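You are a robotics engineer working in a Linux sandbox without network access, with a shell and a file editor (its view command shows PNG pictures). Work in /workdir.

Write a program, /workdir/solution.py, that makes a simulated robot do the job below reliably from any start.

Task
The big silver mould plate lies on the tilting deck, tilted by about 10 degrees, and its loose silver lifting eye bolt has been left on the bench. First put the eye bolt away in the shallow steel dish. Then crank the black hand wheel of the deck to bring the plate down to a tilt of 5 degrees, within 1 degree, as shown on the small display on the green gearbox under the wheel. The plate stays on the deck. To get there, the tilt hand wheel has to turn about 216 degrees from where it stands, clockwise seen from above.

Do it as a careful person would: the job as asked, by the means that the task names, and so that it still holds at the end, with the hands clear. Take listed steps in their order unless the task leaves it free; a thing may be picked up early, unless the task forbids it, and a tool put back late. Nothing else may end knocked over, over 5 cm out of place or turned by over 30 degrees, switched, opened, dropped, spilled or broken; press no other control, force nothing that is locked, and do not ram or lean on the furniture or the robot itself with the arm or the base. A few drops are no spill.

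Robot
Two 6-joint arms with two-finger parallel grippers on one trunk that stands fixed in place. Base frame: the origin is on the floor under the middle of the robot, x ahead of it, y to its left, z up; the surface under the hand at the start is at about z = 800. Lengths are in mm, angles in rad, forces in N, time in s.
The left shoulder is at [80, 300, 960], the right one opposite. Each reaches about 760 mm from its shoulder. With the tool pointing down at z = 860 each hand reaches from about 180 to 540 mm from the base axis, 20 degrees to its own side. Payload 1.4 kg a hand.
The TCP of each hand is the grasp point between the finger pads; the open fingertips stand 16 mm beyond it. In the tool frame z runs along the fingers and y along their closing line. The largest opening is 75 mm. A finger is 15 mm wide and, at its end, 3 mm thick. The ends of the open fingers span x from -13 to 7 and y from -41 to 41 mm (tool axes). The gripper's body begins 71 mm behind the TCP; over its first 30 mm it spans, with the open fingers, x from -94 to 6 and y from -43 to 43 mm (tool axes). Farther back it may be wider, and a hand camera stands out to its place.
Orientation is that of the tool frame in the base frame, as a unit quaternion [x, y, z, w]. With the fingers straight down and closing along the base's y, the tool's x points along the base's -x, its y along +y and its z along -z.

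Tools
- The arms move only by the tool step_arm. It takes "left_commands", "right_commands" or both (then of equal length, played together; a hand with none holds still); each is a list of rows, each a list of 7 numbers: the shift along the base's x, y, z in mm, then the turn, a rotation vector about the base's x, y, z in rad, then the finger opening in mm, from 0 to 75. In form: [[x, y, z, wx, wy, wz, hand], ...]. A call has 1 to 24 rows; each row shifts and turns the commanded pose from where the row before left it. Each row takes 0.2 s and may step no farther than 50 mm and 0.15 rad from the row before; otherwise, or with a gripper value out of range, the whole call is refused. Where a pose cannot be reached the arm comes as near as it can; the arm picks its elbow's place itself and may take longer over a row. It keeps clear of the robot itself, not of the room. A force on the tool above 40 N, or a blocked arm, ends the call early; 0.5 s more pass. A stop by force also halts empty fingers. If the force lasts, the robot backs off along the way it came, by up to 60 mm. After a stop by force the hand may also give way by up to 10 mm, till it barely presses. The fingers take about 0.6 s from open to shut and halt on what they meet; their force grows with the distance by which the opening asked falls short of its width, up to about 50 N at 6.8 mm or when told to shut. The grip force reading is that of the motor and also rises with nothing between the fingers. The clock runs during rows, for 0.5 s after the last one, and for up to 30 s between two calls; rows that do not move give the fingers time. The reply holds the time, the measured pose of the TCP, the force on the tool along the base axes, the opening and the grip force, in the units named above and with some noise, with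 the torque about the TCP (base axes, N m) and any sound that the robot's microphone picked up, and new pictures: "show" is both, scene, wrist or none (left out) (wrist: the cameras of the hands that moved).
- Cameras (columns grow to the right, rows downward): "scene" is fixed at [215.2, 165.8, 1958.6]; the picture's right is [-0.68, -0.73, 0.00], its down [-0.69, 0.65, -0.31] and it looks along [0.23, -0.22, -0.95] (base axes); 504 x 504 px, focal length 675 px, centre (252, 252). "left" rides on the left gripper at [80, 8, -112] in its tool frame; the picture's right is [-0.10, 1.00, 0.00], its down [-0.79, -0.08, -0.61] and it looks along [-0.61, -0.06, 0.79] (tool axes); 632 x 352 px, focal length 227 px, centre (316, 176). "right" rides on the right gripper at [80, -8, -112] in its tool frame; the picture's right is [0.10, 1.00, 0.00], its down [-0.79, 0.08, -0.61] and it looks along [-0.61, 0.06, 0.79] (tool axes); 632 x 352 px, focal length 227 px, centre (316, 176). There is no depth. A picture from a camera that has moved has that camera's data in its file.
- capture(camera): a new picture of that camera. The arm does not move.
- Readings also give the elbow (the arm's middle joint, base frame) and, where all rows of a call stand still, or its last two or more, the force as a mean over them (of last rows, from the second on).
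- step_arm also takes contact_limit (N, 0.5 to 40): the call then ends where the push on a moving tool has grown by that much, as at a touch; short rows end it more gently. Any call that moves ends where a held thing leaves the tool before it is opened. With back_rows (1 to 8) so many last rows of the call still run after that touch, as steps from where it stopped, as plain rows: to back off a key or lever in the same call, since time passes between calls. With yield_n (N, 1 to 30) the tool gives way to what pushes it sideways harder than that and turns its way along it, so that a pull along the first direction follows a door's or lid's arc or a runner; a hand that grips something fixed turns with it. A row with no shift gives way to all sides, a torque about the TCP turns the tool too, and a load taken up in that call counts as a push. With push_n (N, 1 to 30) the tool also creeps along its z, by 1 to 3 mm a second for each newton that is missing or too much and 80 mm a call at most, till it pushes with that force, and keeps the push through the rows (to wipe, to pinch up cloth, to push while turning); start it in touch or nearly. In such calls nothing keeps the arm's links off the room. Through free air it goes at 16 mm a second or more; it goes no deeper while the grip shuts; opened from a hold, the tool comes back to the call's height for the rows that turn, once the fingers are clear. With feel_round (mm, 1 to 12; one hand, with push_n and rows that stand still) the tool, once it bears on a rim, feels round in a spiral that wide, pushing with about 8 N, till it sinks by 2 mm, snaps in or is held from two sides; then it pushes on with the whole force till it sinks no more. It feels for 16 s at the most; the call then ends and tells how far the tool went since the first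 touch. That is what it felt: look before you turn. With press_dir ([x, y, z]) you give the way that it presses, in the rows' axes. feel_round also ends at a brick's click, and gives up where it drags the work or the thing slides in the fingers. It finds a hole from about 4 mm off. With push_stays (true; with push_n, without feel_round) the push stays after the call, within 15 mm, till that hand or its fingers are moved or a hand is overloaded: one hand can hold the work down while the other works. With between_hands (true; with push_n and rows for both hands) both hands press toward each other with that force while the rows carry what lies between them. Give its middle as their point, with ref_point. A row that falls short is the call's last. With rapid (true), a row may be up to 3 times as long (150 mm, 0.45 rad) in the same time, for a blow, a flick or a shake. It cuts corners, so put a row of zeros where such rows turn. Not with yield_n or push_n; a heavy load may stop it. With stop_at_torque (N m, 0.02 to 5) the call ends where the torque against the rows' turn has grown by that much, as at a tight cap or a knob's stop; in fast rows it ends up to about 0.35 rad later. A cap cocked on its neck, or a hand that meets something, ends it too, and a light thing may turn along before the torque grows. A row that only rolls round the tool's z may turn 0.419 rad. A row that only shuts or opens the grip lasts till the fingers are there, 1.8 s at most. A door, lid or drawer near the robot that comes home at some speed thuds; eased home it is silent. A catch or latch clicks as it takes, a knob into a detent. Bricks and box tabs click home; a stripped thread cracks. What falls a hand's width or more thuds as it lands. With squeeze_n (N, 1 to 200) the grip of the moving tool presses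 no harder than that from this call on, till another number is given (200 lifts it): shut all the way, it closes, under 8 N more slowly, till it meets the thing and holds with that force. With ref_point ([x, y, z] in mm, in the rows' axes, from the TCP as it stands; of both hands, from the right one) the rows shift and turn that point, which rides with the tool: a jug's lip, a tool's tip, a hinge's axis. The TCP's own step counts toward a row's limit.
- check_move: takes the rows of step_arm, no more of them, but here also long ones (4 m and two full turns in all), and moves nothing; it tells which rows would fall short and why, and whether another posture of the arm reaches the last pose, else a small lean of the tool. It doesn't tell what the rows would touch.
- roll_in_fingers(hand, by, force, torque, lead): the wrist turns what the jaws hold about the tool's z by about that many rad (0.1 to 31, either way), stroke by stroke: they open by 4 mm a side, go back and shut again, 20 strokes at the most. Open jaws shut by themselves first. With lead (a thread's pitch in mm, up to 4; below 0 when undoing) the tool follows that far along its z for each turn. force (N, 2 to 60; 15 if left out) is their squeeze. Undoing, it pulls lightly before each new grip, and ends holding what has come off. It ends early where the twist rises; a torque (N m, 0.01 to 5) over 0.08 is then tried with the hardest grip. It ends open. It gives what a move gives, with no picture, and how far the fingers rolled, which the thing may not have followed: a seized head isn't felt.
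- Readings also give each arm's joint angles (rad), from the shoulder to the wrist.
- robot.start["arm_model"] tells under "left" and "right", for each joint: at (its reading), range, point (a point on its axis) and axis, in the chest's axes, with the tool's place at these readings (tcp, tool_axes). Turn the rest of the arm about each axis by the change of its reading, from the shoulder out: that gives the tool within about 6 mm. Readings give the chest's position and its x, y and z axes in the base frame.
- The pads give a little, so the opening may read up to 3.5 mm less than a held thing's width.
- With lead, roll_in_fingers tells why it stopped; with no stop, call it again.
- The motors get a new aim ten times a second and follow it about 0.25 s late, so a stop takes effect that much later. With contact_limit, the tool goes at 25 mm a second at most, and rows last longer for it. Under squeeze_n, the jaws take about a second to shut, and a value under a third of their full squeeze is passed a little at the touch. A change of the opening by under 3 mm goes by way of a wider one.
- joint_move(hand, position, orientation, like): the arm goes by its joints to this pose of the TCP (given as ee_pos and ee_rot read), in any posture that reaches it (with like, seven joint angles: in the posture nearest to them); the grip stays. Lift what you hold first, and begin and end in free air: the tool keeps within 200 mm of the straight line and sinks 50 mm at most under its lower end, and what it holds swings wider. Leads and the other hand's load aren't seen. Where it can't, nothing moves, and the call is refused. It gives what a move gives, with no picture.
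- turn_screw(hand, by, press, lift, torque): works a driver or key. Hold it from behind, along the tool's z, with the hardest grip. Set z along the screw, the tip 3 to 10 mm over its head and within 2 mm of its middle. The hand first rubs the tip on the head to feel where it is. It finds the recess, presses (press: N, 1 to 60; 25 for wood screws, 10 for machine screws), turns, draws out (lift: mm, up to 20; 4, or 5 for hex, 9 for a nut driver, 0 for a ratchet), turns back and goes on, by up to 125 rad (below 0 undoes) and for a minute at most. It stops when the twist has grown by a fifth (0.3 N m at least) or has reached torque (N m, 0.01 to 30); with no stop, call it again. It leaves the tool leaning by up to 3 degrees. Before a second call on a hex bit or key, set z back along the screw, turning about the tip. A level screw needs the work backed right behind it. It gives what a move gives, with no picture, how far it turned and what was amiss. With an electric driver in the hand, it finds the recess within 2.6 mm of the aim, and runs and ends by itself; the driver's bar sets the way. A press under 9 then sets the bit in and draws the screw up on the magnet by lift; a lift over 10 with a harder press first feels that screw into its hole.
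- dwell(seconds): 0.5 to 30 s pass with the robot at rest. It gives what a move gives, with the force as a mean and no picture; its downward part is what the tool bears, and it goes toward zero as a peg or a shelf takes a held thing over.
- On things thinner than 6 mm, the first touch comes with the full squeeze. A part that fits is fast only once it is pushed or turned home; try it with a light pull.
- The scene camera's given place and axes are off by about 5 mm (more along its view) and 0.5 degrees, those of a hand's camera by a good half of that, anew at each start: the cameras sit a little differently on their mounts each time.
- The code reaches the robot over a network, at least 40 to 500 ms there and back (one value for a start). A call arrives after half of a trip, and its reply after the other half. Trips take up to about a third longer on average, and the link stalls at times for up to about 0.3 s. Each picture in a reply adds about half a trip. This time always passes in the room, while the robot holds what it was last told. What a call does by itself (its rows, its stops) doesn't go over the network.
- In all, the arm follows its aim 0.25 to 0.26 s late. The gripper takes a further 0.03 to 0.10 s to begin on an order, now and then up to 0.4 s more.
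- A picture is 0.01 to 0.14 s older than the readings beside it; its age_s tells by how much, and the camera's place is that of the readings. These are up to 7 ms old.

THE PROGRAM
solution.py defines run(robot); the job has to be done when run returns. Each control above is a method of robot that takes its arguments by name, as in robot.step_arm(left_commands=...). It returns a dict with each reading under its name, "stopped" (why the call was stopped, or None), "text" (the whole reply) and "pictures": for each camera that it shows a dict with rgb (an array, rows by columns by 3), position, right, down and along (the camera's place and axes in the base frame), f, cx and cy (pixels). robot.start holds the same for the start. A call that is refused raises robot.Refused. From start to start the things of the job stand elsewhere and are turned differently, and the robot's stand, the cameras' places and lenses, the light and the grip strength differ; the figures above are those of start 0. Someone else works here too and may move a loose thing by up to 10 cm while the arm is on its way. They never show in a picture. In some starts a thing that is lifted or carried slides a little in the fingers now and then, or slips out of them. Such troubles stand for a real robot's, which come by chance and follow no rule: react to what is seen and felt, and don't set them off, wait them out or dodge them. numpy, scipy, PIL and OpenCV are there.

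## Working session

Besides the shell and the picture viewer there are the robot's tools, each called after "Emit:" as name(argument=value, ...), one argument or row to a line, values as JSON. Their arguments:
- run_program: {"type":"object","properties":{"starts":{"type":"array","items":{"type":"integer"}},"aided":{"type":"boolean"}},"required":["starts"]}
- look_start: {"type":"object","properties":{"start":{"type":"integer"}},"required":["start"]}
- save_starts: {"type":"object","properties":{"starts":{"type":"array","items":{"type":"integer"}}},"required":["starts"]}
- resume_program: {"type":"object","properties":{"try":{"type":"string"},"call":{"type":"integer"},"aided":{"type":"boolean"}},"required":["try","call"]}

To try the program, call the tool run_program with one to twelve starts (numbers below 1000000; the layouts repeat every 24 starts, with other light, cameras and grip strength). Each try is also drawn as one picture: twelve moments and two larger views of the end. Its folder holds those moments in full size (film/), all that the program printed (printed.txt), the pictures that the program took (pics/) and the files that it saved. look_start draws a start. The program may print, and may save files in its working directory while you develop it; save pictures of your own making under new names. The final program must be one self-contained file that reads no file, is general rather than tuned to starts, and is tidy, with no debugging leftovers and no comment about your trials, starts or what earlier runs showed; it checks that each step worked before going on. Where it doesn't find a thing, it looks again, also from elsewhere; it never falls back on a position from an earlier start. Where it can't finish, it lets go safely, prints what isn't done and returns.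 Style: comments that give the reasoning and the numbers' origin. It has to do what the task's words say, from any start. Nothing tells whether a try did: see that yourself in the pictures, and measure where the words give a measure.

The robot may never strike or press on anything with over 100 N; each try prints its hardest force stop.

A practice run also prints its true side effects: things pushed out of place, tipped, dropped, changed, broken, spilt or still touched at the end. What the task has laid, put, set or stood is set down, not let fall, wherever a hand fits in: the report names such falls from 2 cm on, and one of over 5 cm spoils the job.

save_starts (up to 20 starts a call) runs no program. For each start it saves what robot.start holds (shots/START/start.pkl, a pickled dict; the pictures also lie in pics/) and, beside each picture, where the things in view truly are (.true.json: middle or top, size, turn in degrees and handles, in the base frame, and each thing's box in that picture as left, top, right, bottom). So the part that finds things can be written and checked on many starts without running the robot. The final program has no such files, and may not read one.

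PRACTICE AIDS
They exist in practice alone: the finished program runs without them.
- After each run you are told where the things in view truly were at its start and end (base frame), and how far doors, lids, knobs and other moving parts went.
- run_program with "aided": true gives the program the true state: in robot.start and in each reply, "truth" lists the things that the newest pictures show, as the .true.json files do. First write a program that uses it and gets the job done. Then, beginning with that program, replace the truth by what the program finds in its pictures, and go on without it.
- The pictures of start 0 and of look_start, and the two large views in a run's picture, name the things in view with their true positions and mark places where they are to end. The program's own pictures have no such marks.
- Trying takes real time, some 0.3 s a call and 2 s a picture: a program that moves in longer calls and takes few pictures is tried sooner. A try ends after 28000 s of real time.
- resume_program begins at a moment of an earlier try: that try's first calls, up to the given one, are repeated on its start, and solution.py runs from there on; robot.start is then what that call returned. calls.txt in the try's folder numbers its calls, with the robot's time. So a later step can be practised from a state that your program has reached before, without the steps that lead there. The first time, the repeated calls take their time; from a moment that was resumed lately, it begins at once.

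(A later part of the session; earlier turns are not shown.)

Emit:
run_program(
  starts=[6,18,16,17,20,15,2,8,11,3,14,7],
  aided=true,
)

```text
start 6: the program ran to its end; ended at 139 s after 106 calls; force stops 0; side effects: dish was pushed out of place; picture: runs/034_start6/film.png
truly, at the start (base frame, mm): eye bolt middle [282.0, -63.0, 804.0], turned -4.0 degrees; steel parts dish middle [425.0, -65.0, 821.0], turned 95.0 degrees; tilt hand wheel middle [596.0, 55.0, 1021.0], turned to 455.7 degrees (shut 0.0, open 2160.0)
truly, at the end (base frame, mm): eye bolt middle [296.0, 20.0, 818.0], turned 18.0 degrees; steel parts dish middle [292.0, 3.0, 821.0], turned 82.0 degrees; tilt hand wheel middle [596.0, 55.0, 1021.0], turned to 455.7 degrees (shut 0.0, open 2160.0)
truly, parts that move: tilt hand wheel turns from 0 (shut) to 2160 (open) degrees: 455.7 at the start, 455.7 to 455.7 on the way, 455.7 at the end
staged [('bolt', [277.0, -64.0, 804.0], -7.0, 0), ('dish', [296.0, -1.0, 821.0], 82.0, 0)]
ended  [('bolt', [296.0, 20.0, 818.0], 18.0, 0), ('dish', [292.0, 3.0, 821.0], 82.0, 0)]

start 18: the program ran to its end; ended at 228 s after 153 calls; force stops 0; side effects: dish was pushed out of place; picture: runs/034_start18/film.png
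truly, at the start (base frame, mm): eye bolt middle [382.0, -160.0, 804.0], turned 142.0 degrees; steel parts dish middle [547.0, -115.0, 821.0], turned -170.0 degrees; tilt hand wheel middle [546.0, 5.0, 1021.0], turned to 455.7 degrees (shut 0.0, open 2160.0); tilting deck middle [769.0, 480.0, 889.0], turned to 9.5 degrees (shut 0.0, open 45.0); mould plate middle [775.0, 484.0, 993.0], turned -90.0 degrees
truly, at the end (base frame, mm): eye bolt middle [397.0, -110.0, 818.0], turned -34.0 degrees; steel parts dish middle [382.0, -103.0, 821.0], turned -166.0 degrees; tilt hand wheel middle [546.0, 5.0, 1021.0], turned to 455.7 degrees (shut 0.0, open 2160.0)
truly, parts that move: tilt hand wheel turns from 0 (shut) to 2160 (open) degrees: 455.7 at the start, 455.7 to 455.7 on the way, 455.7 at the end; tilting deck turns from 0 (shut) to 45 (open) degrees: 9.5 at the start, 9.5 to 9.5 on the way, 9.5 at the end
staged [('bolt', [382.0, -160.0, 804.0], 142.0, 0), ('dish', [408.0, -98.0, 821.0], 175.0, 0)]
The dish stays 28 mm from where it stood.
ended  [('bolt', [397.0, -110.0, 818.0], -34.0, 0), ('dish', [382.0, -103.0, 821.0], -166.0, 0)]

start 16: the program ran to its end; ended at 210 s after 123 calls; force stops 0; side effects: dish was pushed out of place; picture: runs/034_start16/film.png
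truly, at the start (base frame, mm): eye bolt middle [301.0, -89.0, 804.0], turned 113.0 degrees; steel parts dish middle [460.0, -197.0, 821.0], turned -25.0 degrees; tilt hand wheel middle [596.0, 5.0, 1021.0], turned to 455.7 degrees (shut 0.0, open 2160.0)
truly, at the end (base frame, mm): eye bolt middle [301.0, -89.0, 804.0], turned 113.0 degrees; steel parts dish middle [369.0, -158.0, 821.0], turned -34.0 degrees; tilt hand wheel middle [596.0, 5.0, 1021.0], turned to 455.7 degrees (shut 0.0, open 2160.0)
truly, parts that move: tilt hand wheel turns from 0 (shut) to 2160 (open) degrees: 455.7 at the start, 455.7 to 455.7 on the way, 455.7 at the end
staged [('bolt', [301.0, -89.0, 804.0], 113.0, 0), ('dish', [369.0, -158.0, 821.0], -34.0, 0)]
UNFINISHED the eye bolt could not be picked up and carried
ended  [('bolt', [301.0, -89.0, 804.0], 113.0, 0), ('dish', [369.0, -158.0, 821.0], -34.0, 0)]

start 17: the program ran to its end; ended at 82 s after 81 calls; force stops 0; side effects: dish was pushed out of place; picture: runs/034_start17/film.png
truly, at the start (base frame, mm): eye bolt middle [385.0, 49.0, 804.0], turned -64.0 degrees; steel parts dish middle [399.0, -129.0, 821.0], turned -107.0 degrees; tilt hand wheel middle [596.0, 105.0, 1021.0], turned to 455.7 degrees (shut 0.0, open 2160.0)
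truly, at the end (base frame, mm): eye bolt middle [274.0, 31.0, 818.0], turned 11.0 degrees; steel parts dish middle [281.0, 36.0, 821.0], turned -131.0 degrees; tilt hand wheel middle [596.0, 105.0, 1021.0], turned to 455.7 degrees (shut 0.0, open 2160.0)
truly, parts that move: tilt hand wheel turns from 0 (shut) to 2160 (open) degrees: 455.7 at the start, 455.7 to 455.7 on the way, 455.7 at the end
staged [('bolt', [385.0, 49.0, 804.0], -64.0, 0), ('dish', [281.0, 35.0, 821.0], -131.0, 0)]
ended  [('bolt', [274.0, 31.0, 818.0], 11.0, 0), ('dish', [281.0, 36.0, 821.0], -131.0, 0)]

start 20: the program ran to its end; ended at 154 s after 131 calls; force stops 0; side effects: dish was pushed out of place; picture: runs/034_start20/film.png
truly, at the start (base frame, mm): eye bolt middle [281.0, -106.0, 804.0], turned 118.0 degrees; steel parts dish middle [429.0, -69.0, 821.0], turned -161.0 degrees; tilt hand wheel middle [596.0, 5.0, 1021.0], turned to 455.7 degrees (shut 0.0, open 2160.0)
truly, at the end (base frame, mm): eye bolt middle [330.0, -72.0, 818.0], turned 101.0 degrees; steel parts dish middle [324.0, -68.0, 821.0], turned -157.0 degrees; tilt hand wheel middle [596.0, 5.0, 1021.0], turned to 455.7 degrees (shut 0.0, open 2160.0)
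truly, parts that move: tilt hand wheel turns from 0 (shut) to 2160 (open) degrees: 455.7 at the start, 455.7 to 455.7 on the way, 455.7 at the end
staged [('bolt', [281.0, -106.0, 804.0], 118.0, 0), ('dish', [331.0, -63.0, 821.0], -169.0, 0)]
ended  [('bolt', [330.0, -72.0, 818.0], 101.0, 0), ('dish', [324.0, -68.0, 821.0], -157.0, 0)]

start 15: the program crashed; ended at 24 s after 19 calls; force stops 0; side effects: dish was pushed out of place; dish is still touched; picture: runs/034_start15/film.png
truly, at the start (base frame, mm): eye bolt middle [265.0, -78.0, 804.0], turned -17.0 degrees; steel parts dish middle [490.0, -159.0, 821.0], turned -29.0 degrees; tilt hand wheel middle [546.0, 5.0, 1021.0], turned to 455.7 degrees (shut 0.0, open 2160.0); tilting deck middle [769.0, 480.0, 889.0], turned to 9.5 degrees (shut 0.0, open 45.0); mould plate middle [775.0, 484.0, 993.0], turned -90.0 degrees
truly, at the end (base frame, mm): eye bolt middle [265.0, -78.0, 804.0], turned -17.0 degrees; steel parts dish middle [314.0, -228.0, 821.0], turned -55.0 degrees; tilt hand wheel middle [546.0, 5.0, 1021.0], turned to 455.7 degrees (shut 0.0, open 2160.0)
truly, parts that move: tilt hand wheel turns from 0 (shut) to 2160 (open) degrees: 455.7 at the start, 455.7 to 455.7 on the way, 455.7 at the end; tilting deck turns from 0 (shut) to 45 (open) degrees: 9.5 at the start, 9.5 to 9.5 on the way, 9.5 at the end
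The right arm fell short of its aim.
The right arm fell short of its aim.
The right arm fell short of its aim.
The right arm fell short of its aim.
The right arm fell short of its aim.
The right arm fell short of its aim.
The right arm fell short of its aim.
The right arm fell short of its aim.
Traceback (most recent call last):
  File "solution.py", line 1178, in run
    try: _run(W())
         ~~~~^^^^^
  File "solution.py", line 1127, in run
    b.let_go(); st.park(arm)
                ~~~~~~~^^^^^
  File "solution.py", line 607, in park
    raise Unfinished(f"the {arm.side} hand can't be drawn back")
<run_path>.Unfinished: the right hand can't be drawn back

start 2: the program ran to its end; ended at 120 s after 105 calls; force stops 0; side effects: dish was pushed out of place; picture: runs/034_start2/film.png
truly, at the start (base frame, mm): eye bolt middle [326.0, -104.0, 804.0], turned 1.0 degrees; steel parts dish middle [556.0, -65.0, 821.0], turned 79.0 degrees; tilt hand wheel middle [596.0, 55.0, 1021.0], turned to 455.7 degrees (shut 0.0, open 2160.0)
truly, at the end (base frame, mm): eye bolt middle [317.0, -44.0, 818.0], turned 14.0 degrees; steel parts dish middle [312.0, -46.0, 821.0], turned 68.0 degrees; tilt hand wheel middle [596.0, 55.0, 1021.0], turned to 455.7 degrees (shut 0.0, open 2160.0)
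truly, parts that move: tilt hand wheel turns from 0 (shut) to 2160 (open) degrees: 455.7 at the start, 455.7 to 455.7 on the way, 455.7 at the end
staged [('bolt', [326.0, -104.0, 804.0], 1.0, 0), ('dish', [322.0, -35.0, 821.0], 68.0, 0)]
ended  [('bolt', [317.0, -44.0, 818.0], 14.0, 0), ('dish', [312.0, -46.0, 821.0], 68.0, 0)]

start 8: the program ran to its end; ended at 209 s after 160 calls; force stops 0; side effects: dish was pushed out of place; picture: runs/034_start8/film.png
truly, at the start (base frame, mm): eye bolt middle [346.0, -24.0, 804.0], turned 90.0 degrees; steel parts dish middle [556.0, -80.0, 821.0], turned 129.0 degrees; tilt hand wheel middle [596.0, 55.0, 1021.0], turned to 455.7 degrees (shut 0.0, open 2160.0)
truly, at the end (base frame, mm): eye bolt middle [427.0, -22.0, 818.0], turned 90.0 degrees; steel parts dish middle [422.0, -19.0, 821.0], turned 134.0 degrees; tilt hand wheel middle [592.0, 55.0, 1021.0], turned to 431.8 degrees (shut 0.0, open 2160.0)
truly, parts that move: tilt hand wheel turns from 0 (shut) to 2160 (open) degrees: 455.7 at the start, 431.8 to 455.7 on the way, 431.8 at the end
staged [('bolt', [346.0, -24.0, 804.0], 90.0, 0), ('dish', [431.0, -17.0, 821.0], 127.0, 0)]
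ended  [('bolt', [427.0, -22.0, 818.0], 90.0, 0), ('dish', [422.0, -19.0, 821.0], 134.0, 0)]

start 11: the program ran to its end; ended at 83 s after 64 calls; force stops 0; side effects: dish was pushed out of place; picture: runs/034_start11/film.png
truly, at the start (base frame, mm): eye bolt middle [329.0, -96.0, 804.0], turned 26.0 degrees; steel parts dish middle [486.0, -135.0, 821.0], turned -70.0 degrees; tilt hand wheel middle [596.0, 55.0, 1021.0], turned to 455.7 degrees (shut 0.0, open 2160.0)
truly, at the end (base frame, mm): eye bolt middle [436.0, -204.0, 818.0], turned 15.0 degrees; steel parts dish middle [424.0, -209.0, 821.0], turned -72.0 degrees; tilt hand wheel middle [596.0, 55.0, 1021.0], turned to 455.7 degrees (shut 0.0, open 2160.0)
truly, parts that move: tilt hand wheel turns from 0 (shut) to 2160 (open) degrees: 455.7 at the start, 455.7 to 455.7 on the way, 455.7 at the end
staged [('bolt', [329.0, -96.0, 804.0], 26.0, 0), ('dish', [424.0, -209.0, 821.0], -72.0, 0)]
ended  [('bolt', [436.0, -204.0, 818.0], 15.0, 0), ('dish', [424.0, -209.0, 821.0], -72.0, 0)]

start 3: the program ran to its end; ended at 58 s after 35 calls; force stops 0; side effects: dish was pushed out of place; picture: runs/034_start3/film.png
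truly, at the start (base frame, mm): eye bolt middle [273.0, 19.0, 804.0], turned 146.0 degrees; steel parts dish middle [573.0, -127.0, 821.0], turned 78.0 degrees; tilt hand wheel middle [546.0, 105.0, 1021.0], turned to 455.7 degrees (shut 0.0, open 2160.0)
truly, at the end (base frame, mm): eye bolt middle [273.0, 19.0, 804.0], turned 146.0 degrees; steel parts dish middle [324.0, 57.0, 821.0], turned 65.0 degrees; tilt hand wheel middle [546.0, 105.0, 1021.0], turned to 455.7 degrees (shut 0.0, open 2160.0)
truly, parts that move: tilt hand wheel turns from 0 (shut) to 2160 (open) degrees: 455.7 at the start, 455.7 to 455.7 on the way, 455.7 at the end
staged [('bolt', [273.0, 19.0, 804.0], 146.0, 0), ('dish', [324.0, 57.0, 821.0], 65.0, 0)]
ended  [('bolt', [273.0, 19.0, 804.0], 146.0, 0), ('dish', [324.0, 57.0, 821.0], 65.0, 0)]

start 14: the program ran to its end; ended at 140 s after 106 calls; force stops 0; side effects: dish was pushed out of place; picture: runs/034_start14/film.png
truly, at the start (base frame, mm): eye bolt middle [280.0, 60.0, 804.0], turned -81.0 degrees; steel parts dish middle [549.0, -151.0, 821.0], turned 120.0 degrees; tilt hand wheel middle [596.0, 105.0, 1021.0], turned to 455.7 degrees (shut 0.0, open 2160.0)
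truly, at the end (base frame, mm): eye bolt middle [357.0, 51.0, 818.0], turned -89.0 degrees; steel parts dish middle [358.0, 49.0, 821.0], turned 110.0 degrees; tilt hand wheel middle [596.0, 105.0, 1021.0], turned to 455.7 degrees (shut 0.0, open 2160.0)
truly, parts that move: tilt hand wheel turns from 0 (shut) to 2160 (open) degrees: 455.7 at the start, 455.7 to 455.7 on the way, 455.7 at the end
staged [('bolt', [280.0, 60.0, 804.0], -81.0, 0), ('dish', [360.0, 52.0, 821.0], 115.0, 0)]
ended  [('bolt', [357.0, 51.0, 818.0], -89.0, 0), ('dish', [358.0, 49.0, 821.0], 110.0, 0)]

start 7: the program ran to its end; ended at 162 s after 128 calls; force stops 0; side effects: dish was pushed out of place; picture: runs/034_start7/film.png
truly, at the start (base frame, mm): eye bolt middle [354.0, -32.0, 804.0], turned -74.0 degrees; steel parts dish middle [534.0, -201.0, 821.0], turned 120.0 degrees; tilt hand wheel middle [596.0, 55.0, 1021.0], turned to 455.7 degrees (shut 0.0, open 2160.0)
truly, at the end (base frame, mm): eye bolt middle [437.0, -59.0, 818.0], turned -118.0 degrees; steel parts dish middle [430.0, -54.0, 821.0], turned 103.0 degrees; tilt hand wheel middle [596.0, 55.0, 1021.0], turned to 455.7 degrees (shut 0.0, open 2160.0)
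truly, parts that move: tilt hand wheel turns from 0 (shut) to 2160 (open) degrees: 455.7 at the start, 455.7 to 455.7 on the way, 455.7 at the end
staged [('bolt', [354.0, -32.0, 804.0], -74.0, 0), ('dish', [426.0, -36.0, 821.0], 107.0, 0)]
ended  [('bolt', [437.0, -59.0, 818.0], -118.0, 0), ('dish', [430.0, -54.0, 821.0], 103.0, 0)]
```

```bash
cd /workdir; echo == 3; cut -c1-150 runs/034_start3/trace.txt; echo == 16; cut -c1-130 runs/034_start16/trace.txt | head -36; echo == 8;  cut -c1-130 runs/034_start8/trace.txt | head -50; python - <<'E'
import pickle
L=pickle.load(open('runs/034_start8/log.pkl','rb'))
print([(n,[t.get('now') for t in r.get('truth',[]) if 'wheel' in t['name']]) for n,r,l in L][:12])
E
```

```text
== 3
   3.8     find_wheel scene ([ 537.   112.5 1028. ] [ 542.    53.5 1087. ]) score () true (455.70)
   3.8     find_dish scene [ 568.5 -133.   800. ] score (0.58) true ((573.00 -127.00 821.00))
   3.8     find_bolt scene ([287.   0. 805.] 2.55) score (0.85) true ((273.00 19.00 804.00) 146.00)
   9.5     find_dish hand [ 567. -124.  800.] score (0.55) true ((573.00 -127.00 821.00))
  44.8     find_dish scene [318.  53. 800.] score (0.67) true ((324.00 57.00 821.00))
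  44.8     find_bolt scene None score (0.52) true ((273.00 19.00 804.00) 146.00)
  51.3     find_bolt scene None score (0.52) true ((273.00 19.00 804.00) 146.00)
  55.9     find_bolt hand ([295.8  19.3 805. ] 2.44) score (0.70) true ((273.00 19.00 804.00) 146.00)
== 16
   3.7     find_wheel scene ([ 598.5   17.5 1028. ] [ 603.5  -43.  1087. ]) score () true (455.70)
   3.7     find_dish scene [ 463.5 -199.   800. ] score (0.57) true ((460.00 -197.00 821.00))
   3.7     find_bolt scene ([ 312. -113.  805.] 1.95) score (0.75) true ((301.00 -89.00 804.00) 113.00)
   8.2     find_dish hand [ 471.  -299.5  800. ] score (0.48) true ((463.00 -296.00 821.00))
  33.9     find_dish scene [ 369.  -161.5  800. ] score (0.62) true ((369.00 -158.00 821.00))
  33.9     find_bolt scene ([ 312. -113.  805.] 1.95) score (0.67) true ((301.00 -89.00 804.00) 113.00)
  33.9 plan_grasp [294.8 -70.3 800.    2.    0.2] 
  41.6     find_bolt hand None score (0.52) true ((301.00 -89.00 804.00) 113.00)
  41.6     find_dish hand None score (0.35) true ((369.00 -158.00 821.00))
  44.1     find_bolt hand None score (0.52) true ((301.00 -89.00 804.00) 113.00)
  44.1     find_dish hand None score (0.35) true ((369.00 -158.00 821.00))
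  44.1 pick False (36.00 [ 306.9 -106.3  888.4])
  49.7     find_dish scene [ 369.  -161.5  800. ] score (0.63) true ((369.00 -158.00 821.00))
  49.7     find_bolt scene ([ 312. -113.  805.] 1.95) score (0.67) true ((301.00 -89.00 804.00) 113.00)
  49.7 plan_grasp [294.8 -70.3 800.    2.    0.2] 
  56.2     find_bolt hand None score (0.52) true ((301.00 -89.00 804.00) 113.00)
  56.2     find_dish hand None score (0.35) true ((369.00 -158.00 821.00))
  58.8     find_bolt hand None score (0.52) true ((301.00 -89.00 804.00) 113.00)
  58.8     find_dish hand None score (0.35) true ((369.00 -158.00 821.00))
  58.8 pick False (36.00 [ 308.6 -105.8  891.7])
  64.5     find_dish scene [ 369.  -161.5  800. ] score (0.63) true ((369.00 -158.00 821.00))
  64.5     find_bolt scene ([ 312. -113.  805.] 1.95) score (0.67) true ((301.00 -89.00 804.00) 113.00)
  64.5 plan_grasp [294.8 -70.3 800.    2.    0.2] 
  71.2     find_bolt hand None score (0.52) true ((301.00 -89.00 804.00) 113.00)
  71.2     find_dish hand None score (0.35) true ((369.00 -158.00 821.00))
  73.6     find_bolt hand None score (0.52) true ((301.00 -89.00 804.00) 113.00)
  73.6     find_dish hand None score (0.35) true ((369.00 -158.00 821.00))
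  73.6 pick False (36.00 [ 307.1 -104.1  889.2])
  79.2     find_dish scene [ 369.  -161.5  800. ] score (0.63) true ((369.00 -158.00 821.00))
  79.2     find_bolt scene ([ 312. -113.  805.] 1.95) score (0.67) true ((301.00 -89.00 804.00) 113.00)
  79.2 plan_grasp [294.8 -70.3 800.    2.    0.2] 
  85.8     find_bolt hand None score (0.52) true ((301.00 -89.00 804.00) 113.00)
  85.8     find_dish hand None score (0.35) true ((369.00 -158.00 821.00))
  88.2     find_bolt hand None score (0.52) true ((301.00 -89.00 804.00) 113.00)
  88.2     find_dish hand None score (0.35) true ((369.00 -158.00 821.00))
  88.2 pick False (36.00 [ 308.2 -106.2  888.8])
== 8
   3.3     find_wheel scene ([ 603.    67.5 1028. ] [ 609.    8. 1087.]) score () true (455.70)
   3.3     find_dish scene [570.  -77.5 800. ] score (0.59) true ((556.00 -80.00 821.00))
   3.3     find_bolt scene ([357. -47. 805.] 1.61) score (0.65) true ((346.00 -24.00 804.00) 90.00)
   8.5     find_dish hand [562.5 -70.  800. ] score (0.48) true ((556.00 -80.00 821.00))
  31.9     find_dish scene [447.  -14.5 800. ] score (0.58) true ((431.00 -17.00 821.00))
  31.9     find_bolt scene ([357. -47. 805.] 1.61) score (0.84) true ((346.00 -24.00 804.00) 90.00)
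  36.9     find_dish hand [432.   -5.5 800. ] score (0.47) true ((431.00 -17.00 821.00))
  51.3 draw_dish None ((-0.15 45.00) [438.5 -54.5 834.7])
  57.3     find_dish scene [451.5 -58.  800. ] score (0.58) true ((434.00 -63.00 821.00))
  57.3     find_bolt scene ([357. -47. 805.] 1.61) score (0.81) true ((346.00 -24.00 804.00) 90.00)
  61.4     find_dish hand [438. -52. 800.] score (0.46) true ((434.00 -63.00 821.00))
  74.4 draw_dish None ((-0.54 25) [453.2 -70.8 833.2])
  80.5     find_dish scene [463.5 -65.5 800. ] score (0.57) true ((446.00 -71.00 821.00))
  80.5     find_bolt scene ([357. -47. 805.] 1.61) score (0.81) true ((346.00 -24.00 804.00) 90.00)
  80.5 plan_grasp [355.4  -1.  800.    1.6   0.3] 
  85.8     find_bolt hand ([341.1 -43.3 811. ] 1.57) score (0.94) true ((346.00 -24.00 804.00) 90.00)
  85.8     find_dish hand [444.1 -52.3 800. ] score (0.37) true ((446.00 -71.00 821.00))
  89.0     find_bolt hand ([338.2 -45.3 811. ] 1.54) score (0.94) true ((346.00 -24.00 804.00) 90.00)
  89.0     find_dish hand None score (0.35) true ((446.00 -71.00 821.00))
  96.9 touch_down True ([339.2   1.2 807. ] [0.8 1.2 4.7])
  96.9     find_bolt hand ([339.2 -47.8 812. ] 1.57) score (0.92) true ((346.00 -24.00 804.00) 90.00)
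  96.9     find_dish hand None score (0.35) true ((446.00 -71.00 821.00))
  99.3 pick True (6.10 [337.2   2.1 806.8])
 100.8 lift False ([334.8  -2.5 845.2] 0.20)
 107.5     find_dish scene [463.5 -65.5 800. ] score (0.57) true ((446.00 -71.00 821.00))
 107.5     find_bolt scene ([350. -52. 805.] 1.57) score (0.89) true ((339.00 -29.00 804.00) 89.00)
 107.5 plan_grasp [350.   -6.  800.    1.6   0.3] 
 112.6     find_bolt hand ([334.3 -48.3 812. ] 1.54) score (0.97) true ((339.00 -29.00 804.00) 89.00)
 112.6     find_dish hand [444.8 -54.3 800. ] score (0.39) true ((446.00 -71.00 821.00))
 115.8     find_bolt hand ([332.1 -51.  812. ] 1.54) score (0.99) true ((339.00 -29.00 804.00) 89.00)
 115.8     find_dish hand None score (0.35) true ((446.00 -71.00 821.00))
 122.7 touch_down True ([334.3  -2.9 807.3] [-1.9 -0.5  4.1])
 122.7     find_bolt hand ([332.3 -52.9 812.3] 1.54) score (0.92) true ((339.00 -29.00 804.00) 89.00)
 122.7     find_dish hand None score (0.35) true ((446.00 -71.00 821.00))
 125.4 pick True (6.20 [330.1  -3.3 806.9])
 126.9 lift True ([329.5  -6.7 844.6] 6.20)
 131.2 carry True ([440.3 -31.8 862.3   1.8   0.3] [438.3 -34.2 861.5] 6.20)
 131.2     find_dish hand [441.8 -63.3 800. ] score (0.41) true ((446.00 -71.00 821.00))
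 133.5 carry True ([440.1 -51.  862.3   1.7   0.3] [440.9 -52.1 863.6] 6.20)
 133.5     find_dish hand [443.8 -61.6 800. ] score (0.42) true ((446.00 -71.00 821.00))
 149.1 touch_down True ([445.2 -49.8 819.7] [-2.6 -0.4  2.1])
 156.5     find_dish scene [463.5 -65.5 800. ] score (0.57) true ((446.00 -71.00 821.00))
 156.5     find_bolt scene ([470. -93. 805.] 1.78) score (0.93) true ((452.00 -71.00 818.00) 102.00)
 160.5     find_dish hand [447. -61. 800.] score (0.48) true ((446.00 -71.00 821.00))
 175.0 draw_dish None ((1.88 48.60) [401.9 -33.  834.3])
 181.2     find_dish scene [421.5 -40.  800. ] score (0.61) true ((405.00 -46.00 821.00))
 181.2     find_bolt scene ([425. -70. 805.] 1.68) score (0.68) true ((411.00 -47.00 818.00) 94.00)
 185.4     find_dish hand [403.5 -34.  800. ] score (0.52) true ((405.00 -46.00 821.00))
 201.1 draw_dish None ((0.79 31.06) [419.9 -19.9 834.3])
 207.7     find_dish scene [439.5 -14.5 800. ] score (0.59) true ((422.00 -19.00 821.00))
[('start', [455.7]), ('views', [455.7]), ('views', [455.7]), ('dish_below', [455.7]), ('run', [455.7]), ('run', [455.7]), ('views', [455.7]), ('dish_below', [455.7]), ('views', [455.7]), ('dish_below', [455.7]), ('views', [455.7]), ('sight_bolt', [455.7])]
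```

```bash
cd /workdir; python - <<'E'
import pickle,numpy as np,cv2
L=pickle.load(open('runs/034_start8/log.pkl','rb'))
print([(i,n,[t.get('now') for t in r.get('truth',[]) if 'wheel' in t['name']]) for i,(n,r,l) in enumerate(L)][11:])
S=pickle.load(open('runs/034_start8/steps.pkl','rb'))
for s in S:
    if s[0]>148 and 'touch' not in str(s[2]) and 'settle' not in str(s[2]): print(round(s[0],1),s[1],s[2][1:5],s[3],s[5])
L=pickle.load(open('runs/034_start16/log.pkl','rb'))
sb=[r['pictures']['right']['rgb'][...,::-1] for n,r,l in L if n=='sight_bolt']
cv2.imwrite('view/m.png',np.hstack(sb[:2]))
E
```

```text
[(11, 'sight_bolt', [455.7]), (12, 'sight_bolt', [455.7]), (13, 'sight_bolt', [455.7]), (14, 'views', [455.7]), (15, 'sight_bolt', [455.7]), (16, 'sight_bolt', [455.7]), (17, 'sight_bolt', [455.7]), (18, 'dish_below', [455.7]), (19, 'dish_below', [455.7]), (20, 'views', [455.7]), (21, 'dish_below', [455.7]), (22, 'views', [455.7]), (23, 'dish_below', [455.7]), (24, 'views', [431.8]), (25, 'run', [431.8]), (26, 'run', [431.8])]
150.6 right ['set_grip', 'place', 'run', 'run'] [448.6, -55.7, 834.1] [-0.7, -1.0, 2.4]
152.2 right ['move', 'shift', 'rise_to', 'let_go'] [444.2, -58.8, 879.5] [-2.3, -1.3, -3.2]
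156.5 right ['move', 'travel', 'park', 'views'] [285.1, -372.9, 945.1] [0.5, 0.8, -2.4]
160.5 right ['move', 'travel', 'draw_dish', 'f'] [455.2, -74.9, 882.4] [-7.0, -4.1, -0.7]
162.4 right ['move', 'shift', 'draw_dish', 'f'] [432.7, -68.0, 877.0] [4.6, 3.1, 0.4]
164.8 right ['move', 'shift', 'draw_dish', 'f'] [433.8, -68.5, 861.4] [0.1, 0.4, 1.9]
168.5 right ['move', 'shift', 'draw_dish', 'f'] [361.7, -3.3, 842.5] [6.4, 1.7, 1.4]
173.2 right ['move', 'shift', 'draw_dish', 'f'] [392.8, -29.9, 856.2] [-4.1, -3.0, -2.0]
176.4 right ['set_grip', 'let_go', 'put_dish_back', 'run'] [395.6, -37.1, 848.5] [-1.0, 0.2, 0.7]
177.9 right ['move', 'shift', 'rise_to', 'let_go'] [392.6, -39.9, 885.6] [0.1, 1.2, -2.3]
181.2 right ['move', 'travel', 'park', 'views'] [285.3, -373.6, 946.2] [-4.3, 1.8, -1.7]
185.4 right ['move', 'travel', 'draw_dish', 'f'] [414.1, -52.0, 885.0] [-7.4, -6.4, -1.4]
187.2 right ['move', 'shift', 'draw_dish', 'f'] [390.2, -41.4, 877.3] [4.6, 2.9, -0.4]
190.4 right ['move', 'shift', 'draw_dish', 'f'] [388.0, -44.3, 857.4] [1.1, 0.7, 1.9]
194.0 right ['move', 'shift', 'draw_dish', 'f'] [440.1, 4.8, 844.4] [-11.7, -11.0, 1.1]
199.0 right ['move', 'shift', 'draw_dish', 'f'] [436.2, -22.8, 836.0] [7.5, 7.2, 0.5]
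202.9 right ['set_grip', 'let_go', 'put_dish_back', 'run'] [413.9, -24.4, 848.6] [1.8, 1.2, -1.1]
204.4 right ['move', 'shift', 'rise_to', 'let_go'] [411.6, -26.2, 894.4] [-3.1, -3.0, -2.9]
207.7 right ['move', 'travel', 'park', 'views'] [283.4, -371.5, 944.1] [-0.5, 0.6, -0.8]
```

View /workdir/view/m.png

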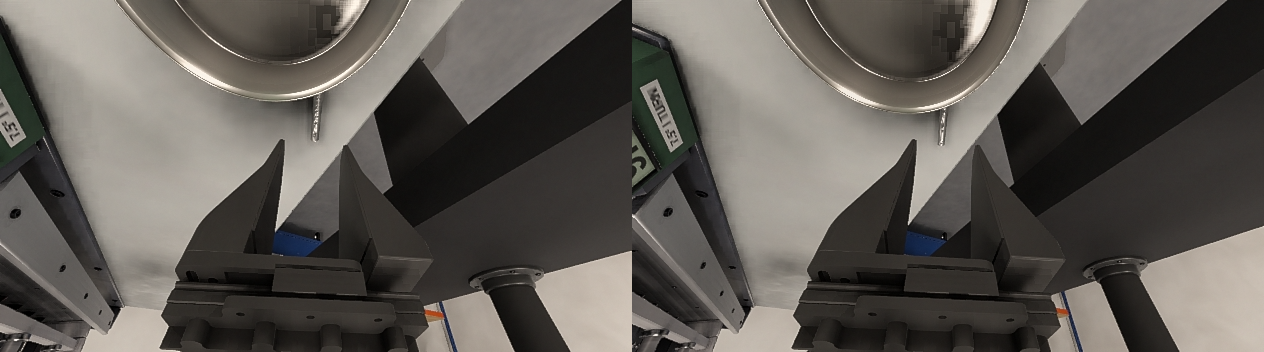

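View /workdir/runs/034_start8/film.png

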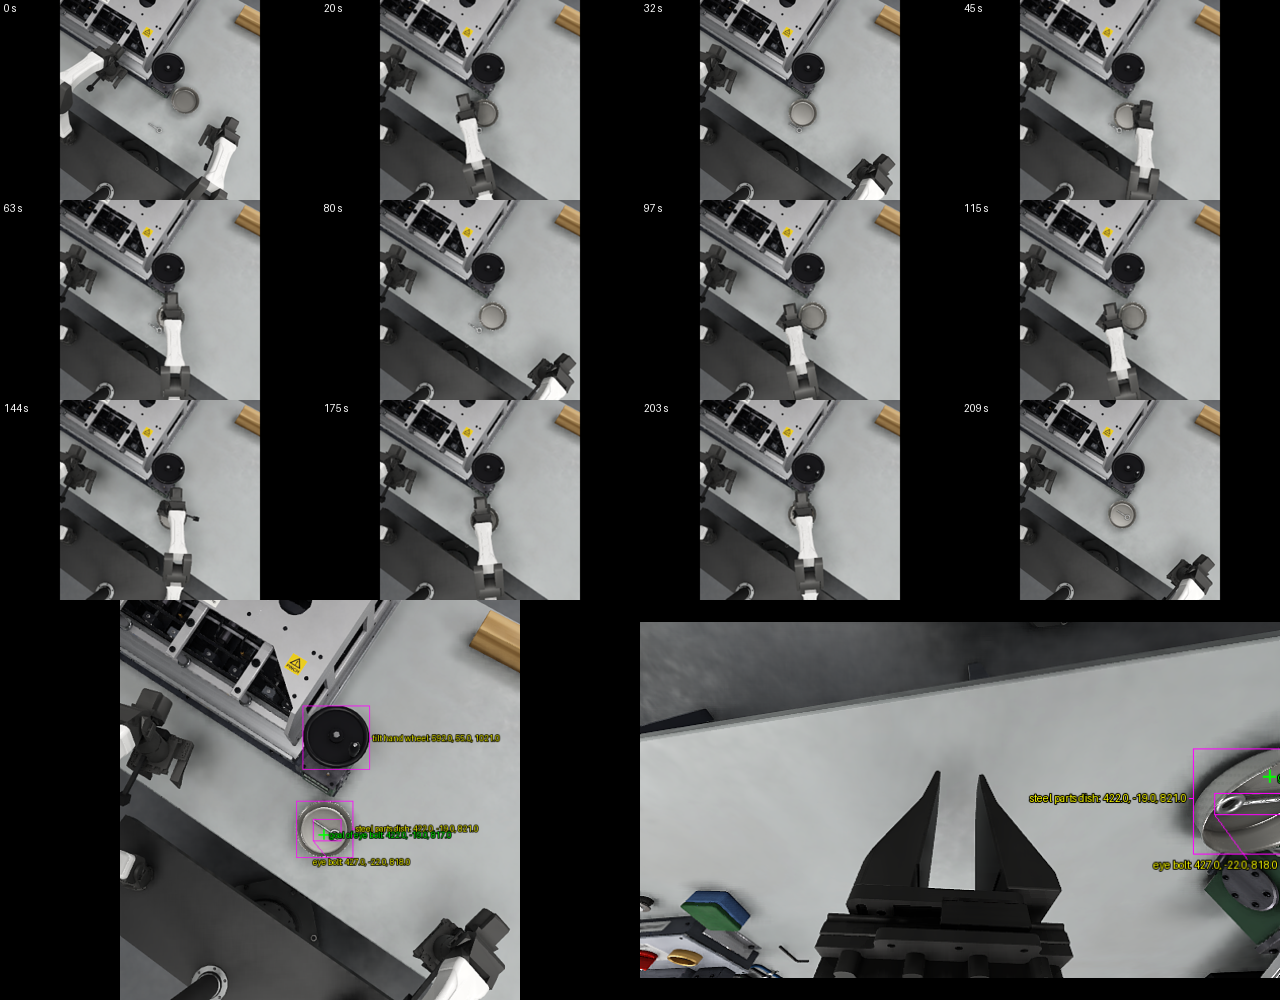

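```bash
cd /workdir && ls && ls dev src runs | head -100 && cat dev/build.sh && wc -l src/*.py
```

```text
dev
pics
runs
shots
solution.py
src
start0
view
dev:
b1.py
b2.py
b3.py
base.py
bench.py
bias.py
build.sh
c1.py
c2.py
d1.py
d2.py
d3.py
e1.py
e2.py
e3.py
e4.py
e5.py
e6.py
e7.py
e8.py
e8w.py
e9.py
e9w.py
edge.py
g1.py
h1.py
k1.py
k2.py
k3.py
k4.py
k5.py
kin.py
lcd.pkl
model22.py
mont.py
moves.py
overview.py
sum.py
t1.py
t2.py
t3.py
t4.py
t5.py
t6.py
t7.py
t8.py
vis0.py
wrap.py
x1.py
x2.py
x3.py
x4.py
x5.py

runs:
003_start0
004_start0
006_start18
006_start22
006_start3
006_start4
006_start5
006_start6
007_start3
008_start3
009_start22
009_start6
010_start22
010_start6
011_start22
011_start6
012_start22
013_start22
014_start22
015_start22
015_start3
015_start6
016_start10
016_start3
019_start0
019_start13
019_start17
019_start6
020_start0
021_start1
021_start10
021_start11
021_start2
021_start3
021_start4
021_start5
021_start7
021_start8
021_start9
022_start10
023_start12
023_start14
023_start15
023_start16
cd /workdir; cat src/p0_head.py src/p1_vision.py src/p2_arm.py src/p3_job.py "$@" > solution.py
if [ -n "$1" ]; then sed -i 's/^    return found$/    SCORES.append(best); return found/; s/^        if first < 0.75 or/        SCORES.append((round(float(best),2),round(float(first),2),round(float(first-second),2)))\n&/' solution.py; fi
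   69 src/p0_head.py
  222 src/p1_vision.py
  292 src/p2_arm.py
  530 src/p3_job.py
   99 src/vision.py
 1212 total
```

```bash
cd /workdir && cat src/p0_head.py && cat src/p2_arm.py
```

```text
"""Put the eye bolt into the steel dish, then crank the tilting deck to 5 degrees.

Lengths are in mm, angles in rad unless named as degrees, forces in N; all in the base frame.
The scene camera finds things to about 2 cm. The arms' readings are off by some degrees, so every
grasp is finished with the hand's own camera, which is right relative to the fingers, and heights
are found by touch.
"""
import itertools

import cv2
import numpy as np
from scipy.spatial.transform import Rotation

GOAL_TILT = 5.0             # degrees, from the task
TASK_TURN = np.radians(-216)    # from the task; clockwise from above is negative
WHEEL_PER_TILT = 2 * np.pi / 7.5    # the gearbox's label gives 7.5 degrees of tilt a turn
BENCH_Z = 800.0
UP = np.array([0.0, 0.0, 1.0])

# Sizes of the things. Heights are over the bench.
EYE_RADIUS = 11.7           # to the middle of the eye's 8 mm wire
BOLT_LENGTH = 85.0
BOLT_MIDDLE = 26.5          # from the centre of the eye, which is 32 across
BOLT_GRIP = 41.0            # from the eye's centre: mid-shank, where a finger is clear of the eye
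DISH_RIM, DISH_HEIGHT = 74.0, 42.0
DISH_FLOOR, DISH_FLOOR_HEIGHT = 62.0, 14.0  # things lie that high in it
WHEEL_RADIUS, WHEEL_HEIGHT = 76.0, 210.0
HUB_HEIGHT = 228.0          # the bright nut in the wheel's middle
CRANK_RADIUS = 60.0
HANDLE_HEIGHT = 287.0       # the bright screw on top of the handle
DISPLAY_OFFSET = np.array([-85.0, 0.0])     # from the wheel's axis; it faces the robot
DISPLAY_HEIGHT = 78.0
BENCH_FRONT = 345.0         # from the wheel's axis to the bench's edge

TIP = np.array([-2.0, 0.0, 16.0])           # between the fingertips, in the tool frame


class Unfinished(Exception):
    """A step that can't be done, even after trying again."""


def heading(angle):
    return np.array([np.cos(angle), np.sin(angle), 0.0])


def bearing(vector):
    return np.arctan2(vector[1], vector[0])


def wrap(angle, period=2 * np.pi):
    return (angle + period / 2) % period - period / 2


def at_height(point, height):
    return np.array([point[0], point[1], BENCH_Z + height])


def apart(a, b):
    """Distance seen from above."""
    return np.hypot(a[0] - b[0], a[1] - b[1])


def rotation(vector):
    return cv2.Rodrigues(np.asarray(vector, float))[0]


def rotation_between(old, new):
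    return Rotation.from_matrix(new @ old.T).as_rotvec()


# ------------------------------------------------------------------------------------ the arms

def stance(tip, yaw, pitch):
    """A pose with level jaws: where the fingertips are, the way the hand's camera faces, and how
    far the fingers are swung forward from straight down."""
    return np.array([*tip, yaw, pitch], float)


def raised(pose, by):
    return pose + [0, 0, by, 0, 0]


def backed(pose, by):
    return pose + [*(-by * heading(pose[3])), 0, 0]


def withdrawn(pose, height):
    """Drawn back along the fingers till they are that much higher."""
    return backed(raised(pose, height), height * np.tan(pose[4]))


def tool_pose(pose):
    """TCP and tool axes of a stance."""
    axes = rotation(pose[3] * UP) @ rotation([0, -pose[4], 0]) @ np.diag([-1.0, 1.0, -1.0])
    return pose[:3] - axes @ TIP, axes


def between(first, last, shift, turn):
    """Stances after first up to last, in steps of at most that shift and turn."""
    change = last - first
    n = int(max(np.linalg.norm(change[:3]) / shift, np.linalg.norm(change[3:]) / turn)) + 1
    return [first + change * k / n for k in range(1, n + 1)]


class Chain:
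    """Kinematics of one arm, from the robot's own model of it."""
    JOINTS = [0, 1, 3, 4, 5, 6]     # the model's third joint is a fixed stand-in
    STIFFNESS = np.array([80e3, 80e3, 80e3, 20e3, 10e3, 10e3])     # N mm per rad of lag

    def __init__(self, start, side):
        model, chest = start["arm_model"][side], np.array(start["chest position"])
        self.home, self.limits, points, axes = (
            np.array(model[key])[self.JOINTS] for key in ("at", "range", "point", "axis"))
        self.points = points + chest
        self.axes = axes / np.linalg.norm(axes, axis=1, keepdims=True)
        self.tcp = np.array(model["tcp"]) + chest
        self.tool = Rotation.from_matrix(np.array(model["tool_axes"]).T).as_matrix()

    def pressing(self, q, force):
        """The command at which the soft joints, held at q, press with that force at the TCP."""
        return self.forward(q + self.forward(q)[3][:3].T @ force / self.STIFFNESS)[:2]

    def forward(self, q):
        """TCP, tool axes, a point on each joint's axis, and the Jacobian (shift over turn)."""
        turn, shift, points, axes = np.eye(3), np.zeros(3), [], []
        for point, axis, angle in zip(self.points, self.axes, q - self.home):
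            points.append(turn @ point + shift)
            axes.append(turn @ axis)
            turn = turn @ rotation(axis * angle)
            shift = points[-1] - turn @ point
        tcp, points, axes = turn @ self.tcp + shift, np.array(points), np.array(axes)
        return tcp, turn @ self.tool, points, np.vstack([np.cross(axes, tcp - points).T, axes.T])

    def inverse(self, tcp, axes, q=None):
        """Joint angles for a pose by damped Newton steps, or None if it is out of reach."""
        q = self.home if q is None else q
        weight = np.array([1, 1, 1, 200, 200, 200])     # a turn counts at the hand's length
        for _ in range(25):
            now, now_axes, _, jacobian = self.forward(q)
            error = weight * np.r_[tcp - now, rotation_between(now_axes, axes)]
            if np.linalg.norm(error) < 0.5:
                return q
            jacobian = weight[:, None] * jacobian
            step = np.linalg.solve(jacobian.T @ jacobian + 100 * np.eye(6), jacobian.T @ error)
            q = np.clip(q + step * min(1, 0.5 / abs(step).max()), *self.limits.T)
        return None

    def slack(self, q):
        """How far the nearest joint is from its stop. The elbow (third) needs more room than the
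        others: nearly straight, it takes a large angle to gain a little reach."""
        room = np.minimum(q - self.limits[:, 0], self.limits[:, 1] - q)
        return (room - [0, 0, 0.3, 0, 0, 0]).min()

    def spheres(self, q, opening):
        """Centres and radii of balls that cover fingers, gripper, camera, wrist and forearm."""
        tcp, axes, points, _ = self.forward(q)
        balls = [(-45, 0, -120, 32), (-45, 0, -160, 32), (80, 0, -112, 22), (30, 0, -112, 10)]
        for side, (x, out, z, radius) in itertools.product((1, -1), (
                (-3, 1, 11, 5), (-14, 3, -2, 8), (0, 3, -2, 7), (-28, 6, -22, 12),
                (-3, 6, -22, 10), (-50, 9, -45, 15), (-74, 12, -68, 20), (-12, 12, -68, 20))):
            balls.append((x, side * (opening / 2 + out), z, radius))
        balls = np.array(balls, float)
        wrist = tcp + axes @ [-45, 0, -165]
        links = [wrist + 1.4 * (points[4] - wrist), points[3], (2 * points[3] + points[2]) / 3]
        return np.vstack([tcp + balls[:, :3] @ axes.T, links]), np.r_[balls[:, 3], 38, 42, 40]


class Arm:
    """One arm: its readings, and the pose it is commanded to, which the rows are counted from."""

    def __init__(self, robot, side):
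        self.robot, self.side = robot, side
        self.chain = Chain(robot.start, side)
        self.grip = 75.0
        self.read(robot.start)
        self.start_from_here()

    def read(self, reply):
        self.tcp = np.array(reply[f"{self.side}_ee_pos"], float)
        self.axes = Rotation.from_quat(reply[f"{self.side}_ee_rot"]).as_matrix()
        self.tip = self.tcp + self.axes @ TIP
        self.q = np.array(reply[f"{self.side}_joint angles"])[Chain.JOINTS]
        self.force = np.array(reply[f"{self.side}_wrist_force"])
        self.opening = reply[f"{self.side}_opening"]

    def read_stance(self):
        yaw = bearing(self.axes[:, 1]) - np.pi / 2
        outward = self.outward(self.tip)
        pitch = np.arctan2(self.axes[:, 2] @ heading(yaw), -self.axes[2, 2])
        return stance(self.tip, outward + wrap(yaw - outward), pitch)

    def start_from_here(self):
        self.aim, self.pose = (self.tcp, self.axes), self.read_stance()

    def outward(self, point):
        """The yaw at which the hand faces straight away from its shoulder."""
        return bearing(point - self.chain.points[0])

    def follow(self, poses):
        """A row for each (TCP, axes), more where one would be too long. False if the arm is stopped
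        or falls short; the robot then counts on from where the arm has got to."""
        rows = []
        for tcp, axes in poses:
            shift, turn = tcp - self.aim[0], rotation_between(self.aim[1], axes)
            n = int(max(np.linalg.norm(shift) / 48, np.linalg.norm(turn) / 0.145)) + 1
            rows += [[*(shift / n).tolist(), *(turn / n).tolist(), float(self.grip)]] * n
            self.aim = tcp, axes
        for first in range(0, len(rows), 24):
            reply = self.robot.step_arm(**{f"{self.side}_commands": rows[first:first + 24]})
            self.read(reply)
            if reply["stopped"] or "out of reach" in reply["text"]:
                print(f"The {self.side} arm {reply['stopped'] or 'fell short of its aim'}.")
                self.start_from_here()
                return False
        return True

    def reaches(self, *stances):
        """Asks the robot: its own body bars some poses that the joints would allow."""
        corners = [self.pose, *stances]
        path = [tool_pose(pose) for a, b in zip(corners, corners[1:]) for pose in between(a, b, 200, 1)]
        rows = [[*(new[0] - old[0]).tolist(), *rotation_between(old[1], new[1]).tolist(), self.grip]
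                for old, new in zip([self.aim, *path], path)]
        return "fall short" not in self.robot.check_move(**{f"{self.side}_commands": rows})["text"]

    def move(self, *stances, speed=150.0):
        """Straight lines through the stances, at that many mm/s (a row takes 0.2 s)."""
        path = []
        for goal in stances:
            path += between(self.pose, goal, speed * 0.2, 0.12)
            self.pose = goal
        return self.follow([tool_pose(pose) for pose in path])

    def shift(self, by, speed=75.0):
        return self.move(self.pose + [*by, 0, 0], speed=speed)

    def settle(self, tip, within=2.5):
        """The soft joints come to rest off their command: add what is missing to it."""
        for _ in range(3):
            if np.linalg.norm(tip - self.tip) < within:
                break
            if not self.shift(np.clip(0.8 * (tip - self.tip), -12, 12)):
                return False
        return True

    def rise_to(self, z):
        return self.tip[2] > z - 10 or self.shift((z - self.tip[2]) * UP)

        self.grip = opening
        self.follow([self.aim] * 3)

    def look(self):
        return self.robot.capture(camera=self.side)["pictures"][self.side]

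    def touch_down(self, lowest):
        """Sinks in 4 mm steps to a touch, then takes the command back to it. Joint friction can make
        the tool stay behind, and it can feign a force; only a touch does both. The farther behind,
        the less force is asked for. False if nothing was met above lowest."""
        behind = 0.0
        while self.tip[2] > lowest:
            before = self.tip[2]
            if not self.shift(-4 * UP):
                return False
            sunk = before - self.tip[2]
            behind = behind + 4 - sunk if sunk < 1.5 else 0.0
            if behind > 2.5 and self.force[2] > 7.5 - 0.35 * behind:
                return self.shift((behind - 2) * UP)
        return False


# ------------------------------------------------------------------------------ keeping clear

class Room:
    """Where the things stand, as far as they have been seen, and how the arms keep clear of them."""

    # Boxes round the fixed parts, from the foot of the wheel's axis.
    BOXES = (((-90, -60, 0), (55, 60, 108)),        # gearbox
             ((-90, 40, 0), (560, 900, 80)),        # deck and its base
             ((-50, 98, 0), (560, 850, 190)),       # mould plate: its foot,
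             ((-20, 98, 0), (560, 850, 235)),       # the corner by the wheel,
             ((-50, 200, 0), (560, 850, 235)),      # the one beyond
             ((90, 98, 0), (560, 850, 320)))        # and its raised back

    def __init__(self):
        self.wheel = self.crank_angle = self.dish = None

    def handle(self, turn=0.0):
        """The top of the crank handle, now or after that turn."""
        return at_height(self.wheel + CRANK_RADIUS * heading(self.crank_angle + turn), HANDLE_HEIGHT)

    def distance(self, points, handle, dish):
        """From each point to the nearest fixed part, and to handle and dish if they are to count."""
        if self.wheel is None:
            return np.full(len(points), 1000.0)
        local = points - at_height(self.wheel, 0)
        height = local[:, 2]
        gaps = []
        for low, high in self.BOXES:
            outside = np.maximum(low - local, local - high)
            gaps.append(np.linalg.norm(np.maximum(outside, 0), axis=1)
                        + np.minimum(outside.max(axis=1), 0))
        cylinders = [(self.wheel, 20, 0, HUB_HEIGHT),
                     (self.wheel, WHEEL_RADIUS, WHEEL_HEIGHT - 15, WHEEL_HEIGHT + 5)]
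        if handle:
            cylinders.append((self.handle(), 11, WHEEL_HEIGHT, HANDLE_HEIGHT + 10))
        for axis, radius, low, high in cylinders:
            gaps.append(np.hypot(np.maximum(apart(points.T, axis) - radius, 0),
                                 height - np.clip(height, low, high)))
        if dish and self.dish is not None:
            wall = np.clip(height, 0, DISH_HEIGHT)
            radius = np.interp(wall, (0, DISH_HEIGHT), (DISH_FLOOR, DISH_RIM))
            gaps.append(np.hypot(apart(points.T, self.dish) - radius, height - wall))
        return np.min(gaps, axis=0)

    def clearance(self, arm, stances, opening, handle=True, dish=True):
        """Least gap between arm and room over the stances, and least slack of the joints."""
        gap, slack, q = np.inf, np.inf, None
        for pose in stances:
            q = arm.chain.inverse(*tool_pose(pose), q)
            if q is None:
                return -np.inf, -np.inf
            centres, radii = arm.chain.spheres(q, opening)
            gap = min(gap, (self.distance(centres, handle, dish) - radii).min())
            slack = min(slack, arm.chain.slack(q))
        return gap, slack

    def risk(self, arm, stances, opening, handle=True):
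        """Zero with 25 mm of room (the scene camera's error) and 0.3 rad of joint travel to spare.
        A mm short counts 1, and 4 once it gets tight; a sure collision is out of the question."""
        gap, slack = self.clearance(arm, stances, opening, handle)
        if gap < -8:
            return np.inf
        return max(25 - gap, 0) + 3 * max(8 - gap, 0) + 80 * max(0.3 - slack, 0)

    def route(self, arm, goal):
        """The corners of the first of some simple ways that keeps clear, else of the clearest; None
        if all collide. The dish doesn't count: the hands travel above its rim."""
        start = arm.pose
        middle = (start + goal) / 2
        middle[2] = max(start[2], goal[2])
        back = np.r_[-heading(arm.outward(middle[:3])), 0, 0]
        routes = [[], [middle], [np.r_[start[:2], middle[2], start[3:]], middle],
                  [np.r_[start[:2], middle[2], goal[3:]]], [np.r_[goal[:2], middle[2], start[3:]]]]
        routes += [[middle + [-by, 0, 0, 0, 0]] for by in (50, 110)]
        routes += [[raised(start + by * back, lift), raised(goal + by * back, lift)]
                   for by, lift in ((50, 0), (0, 50), (100, 30))]
        enough = min(25, self.clearance(arm, [start, goal], arm.grip, dish=False)[0] - 3)
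        best, choice = min(enough, 0), None
        for route in routes:
            corners = [start, *route, goal]
            path = [pose for a, b in zip(corners, corners[1:]) for pose in between(a, b, 25, 0.2)]
            gap, _ = self.clearance(arm, path, arm.grip, dish=False)
            if gap >= best:
                best, choice = gap, corners[1:]
            if gap >= enough:
                break
        return choice

    def travel(self, arm, goal):
        route = self.route(arm, goal)
        return route is not None and arm.move(*route)
```

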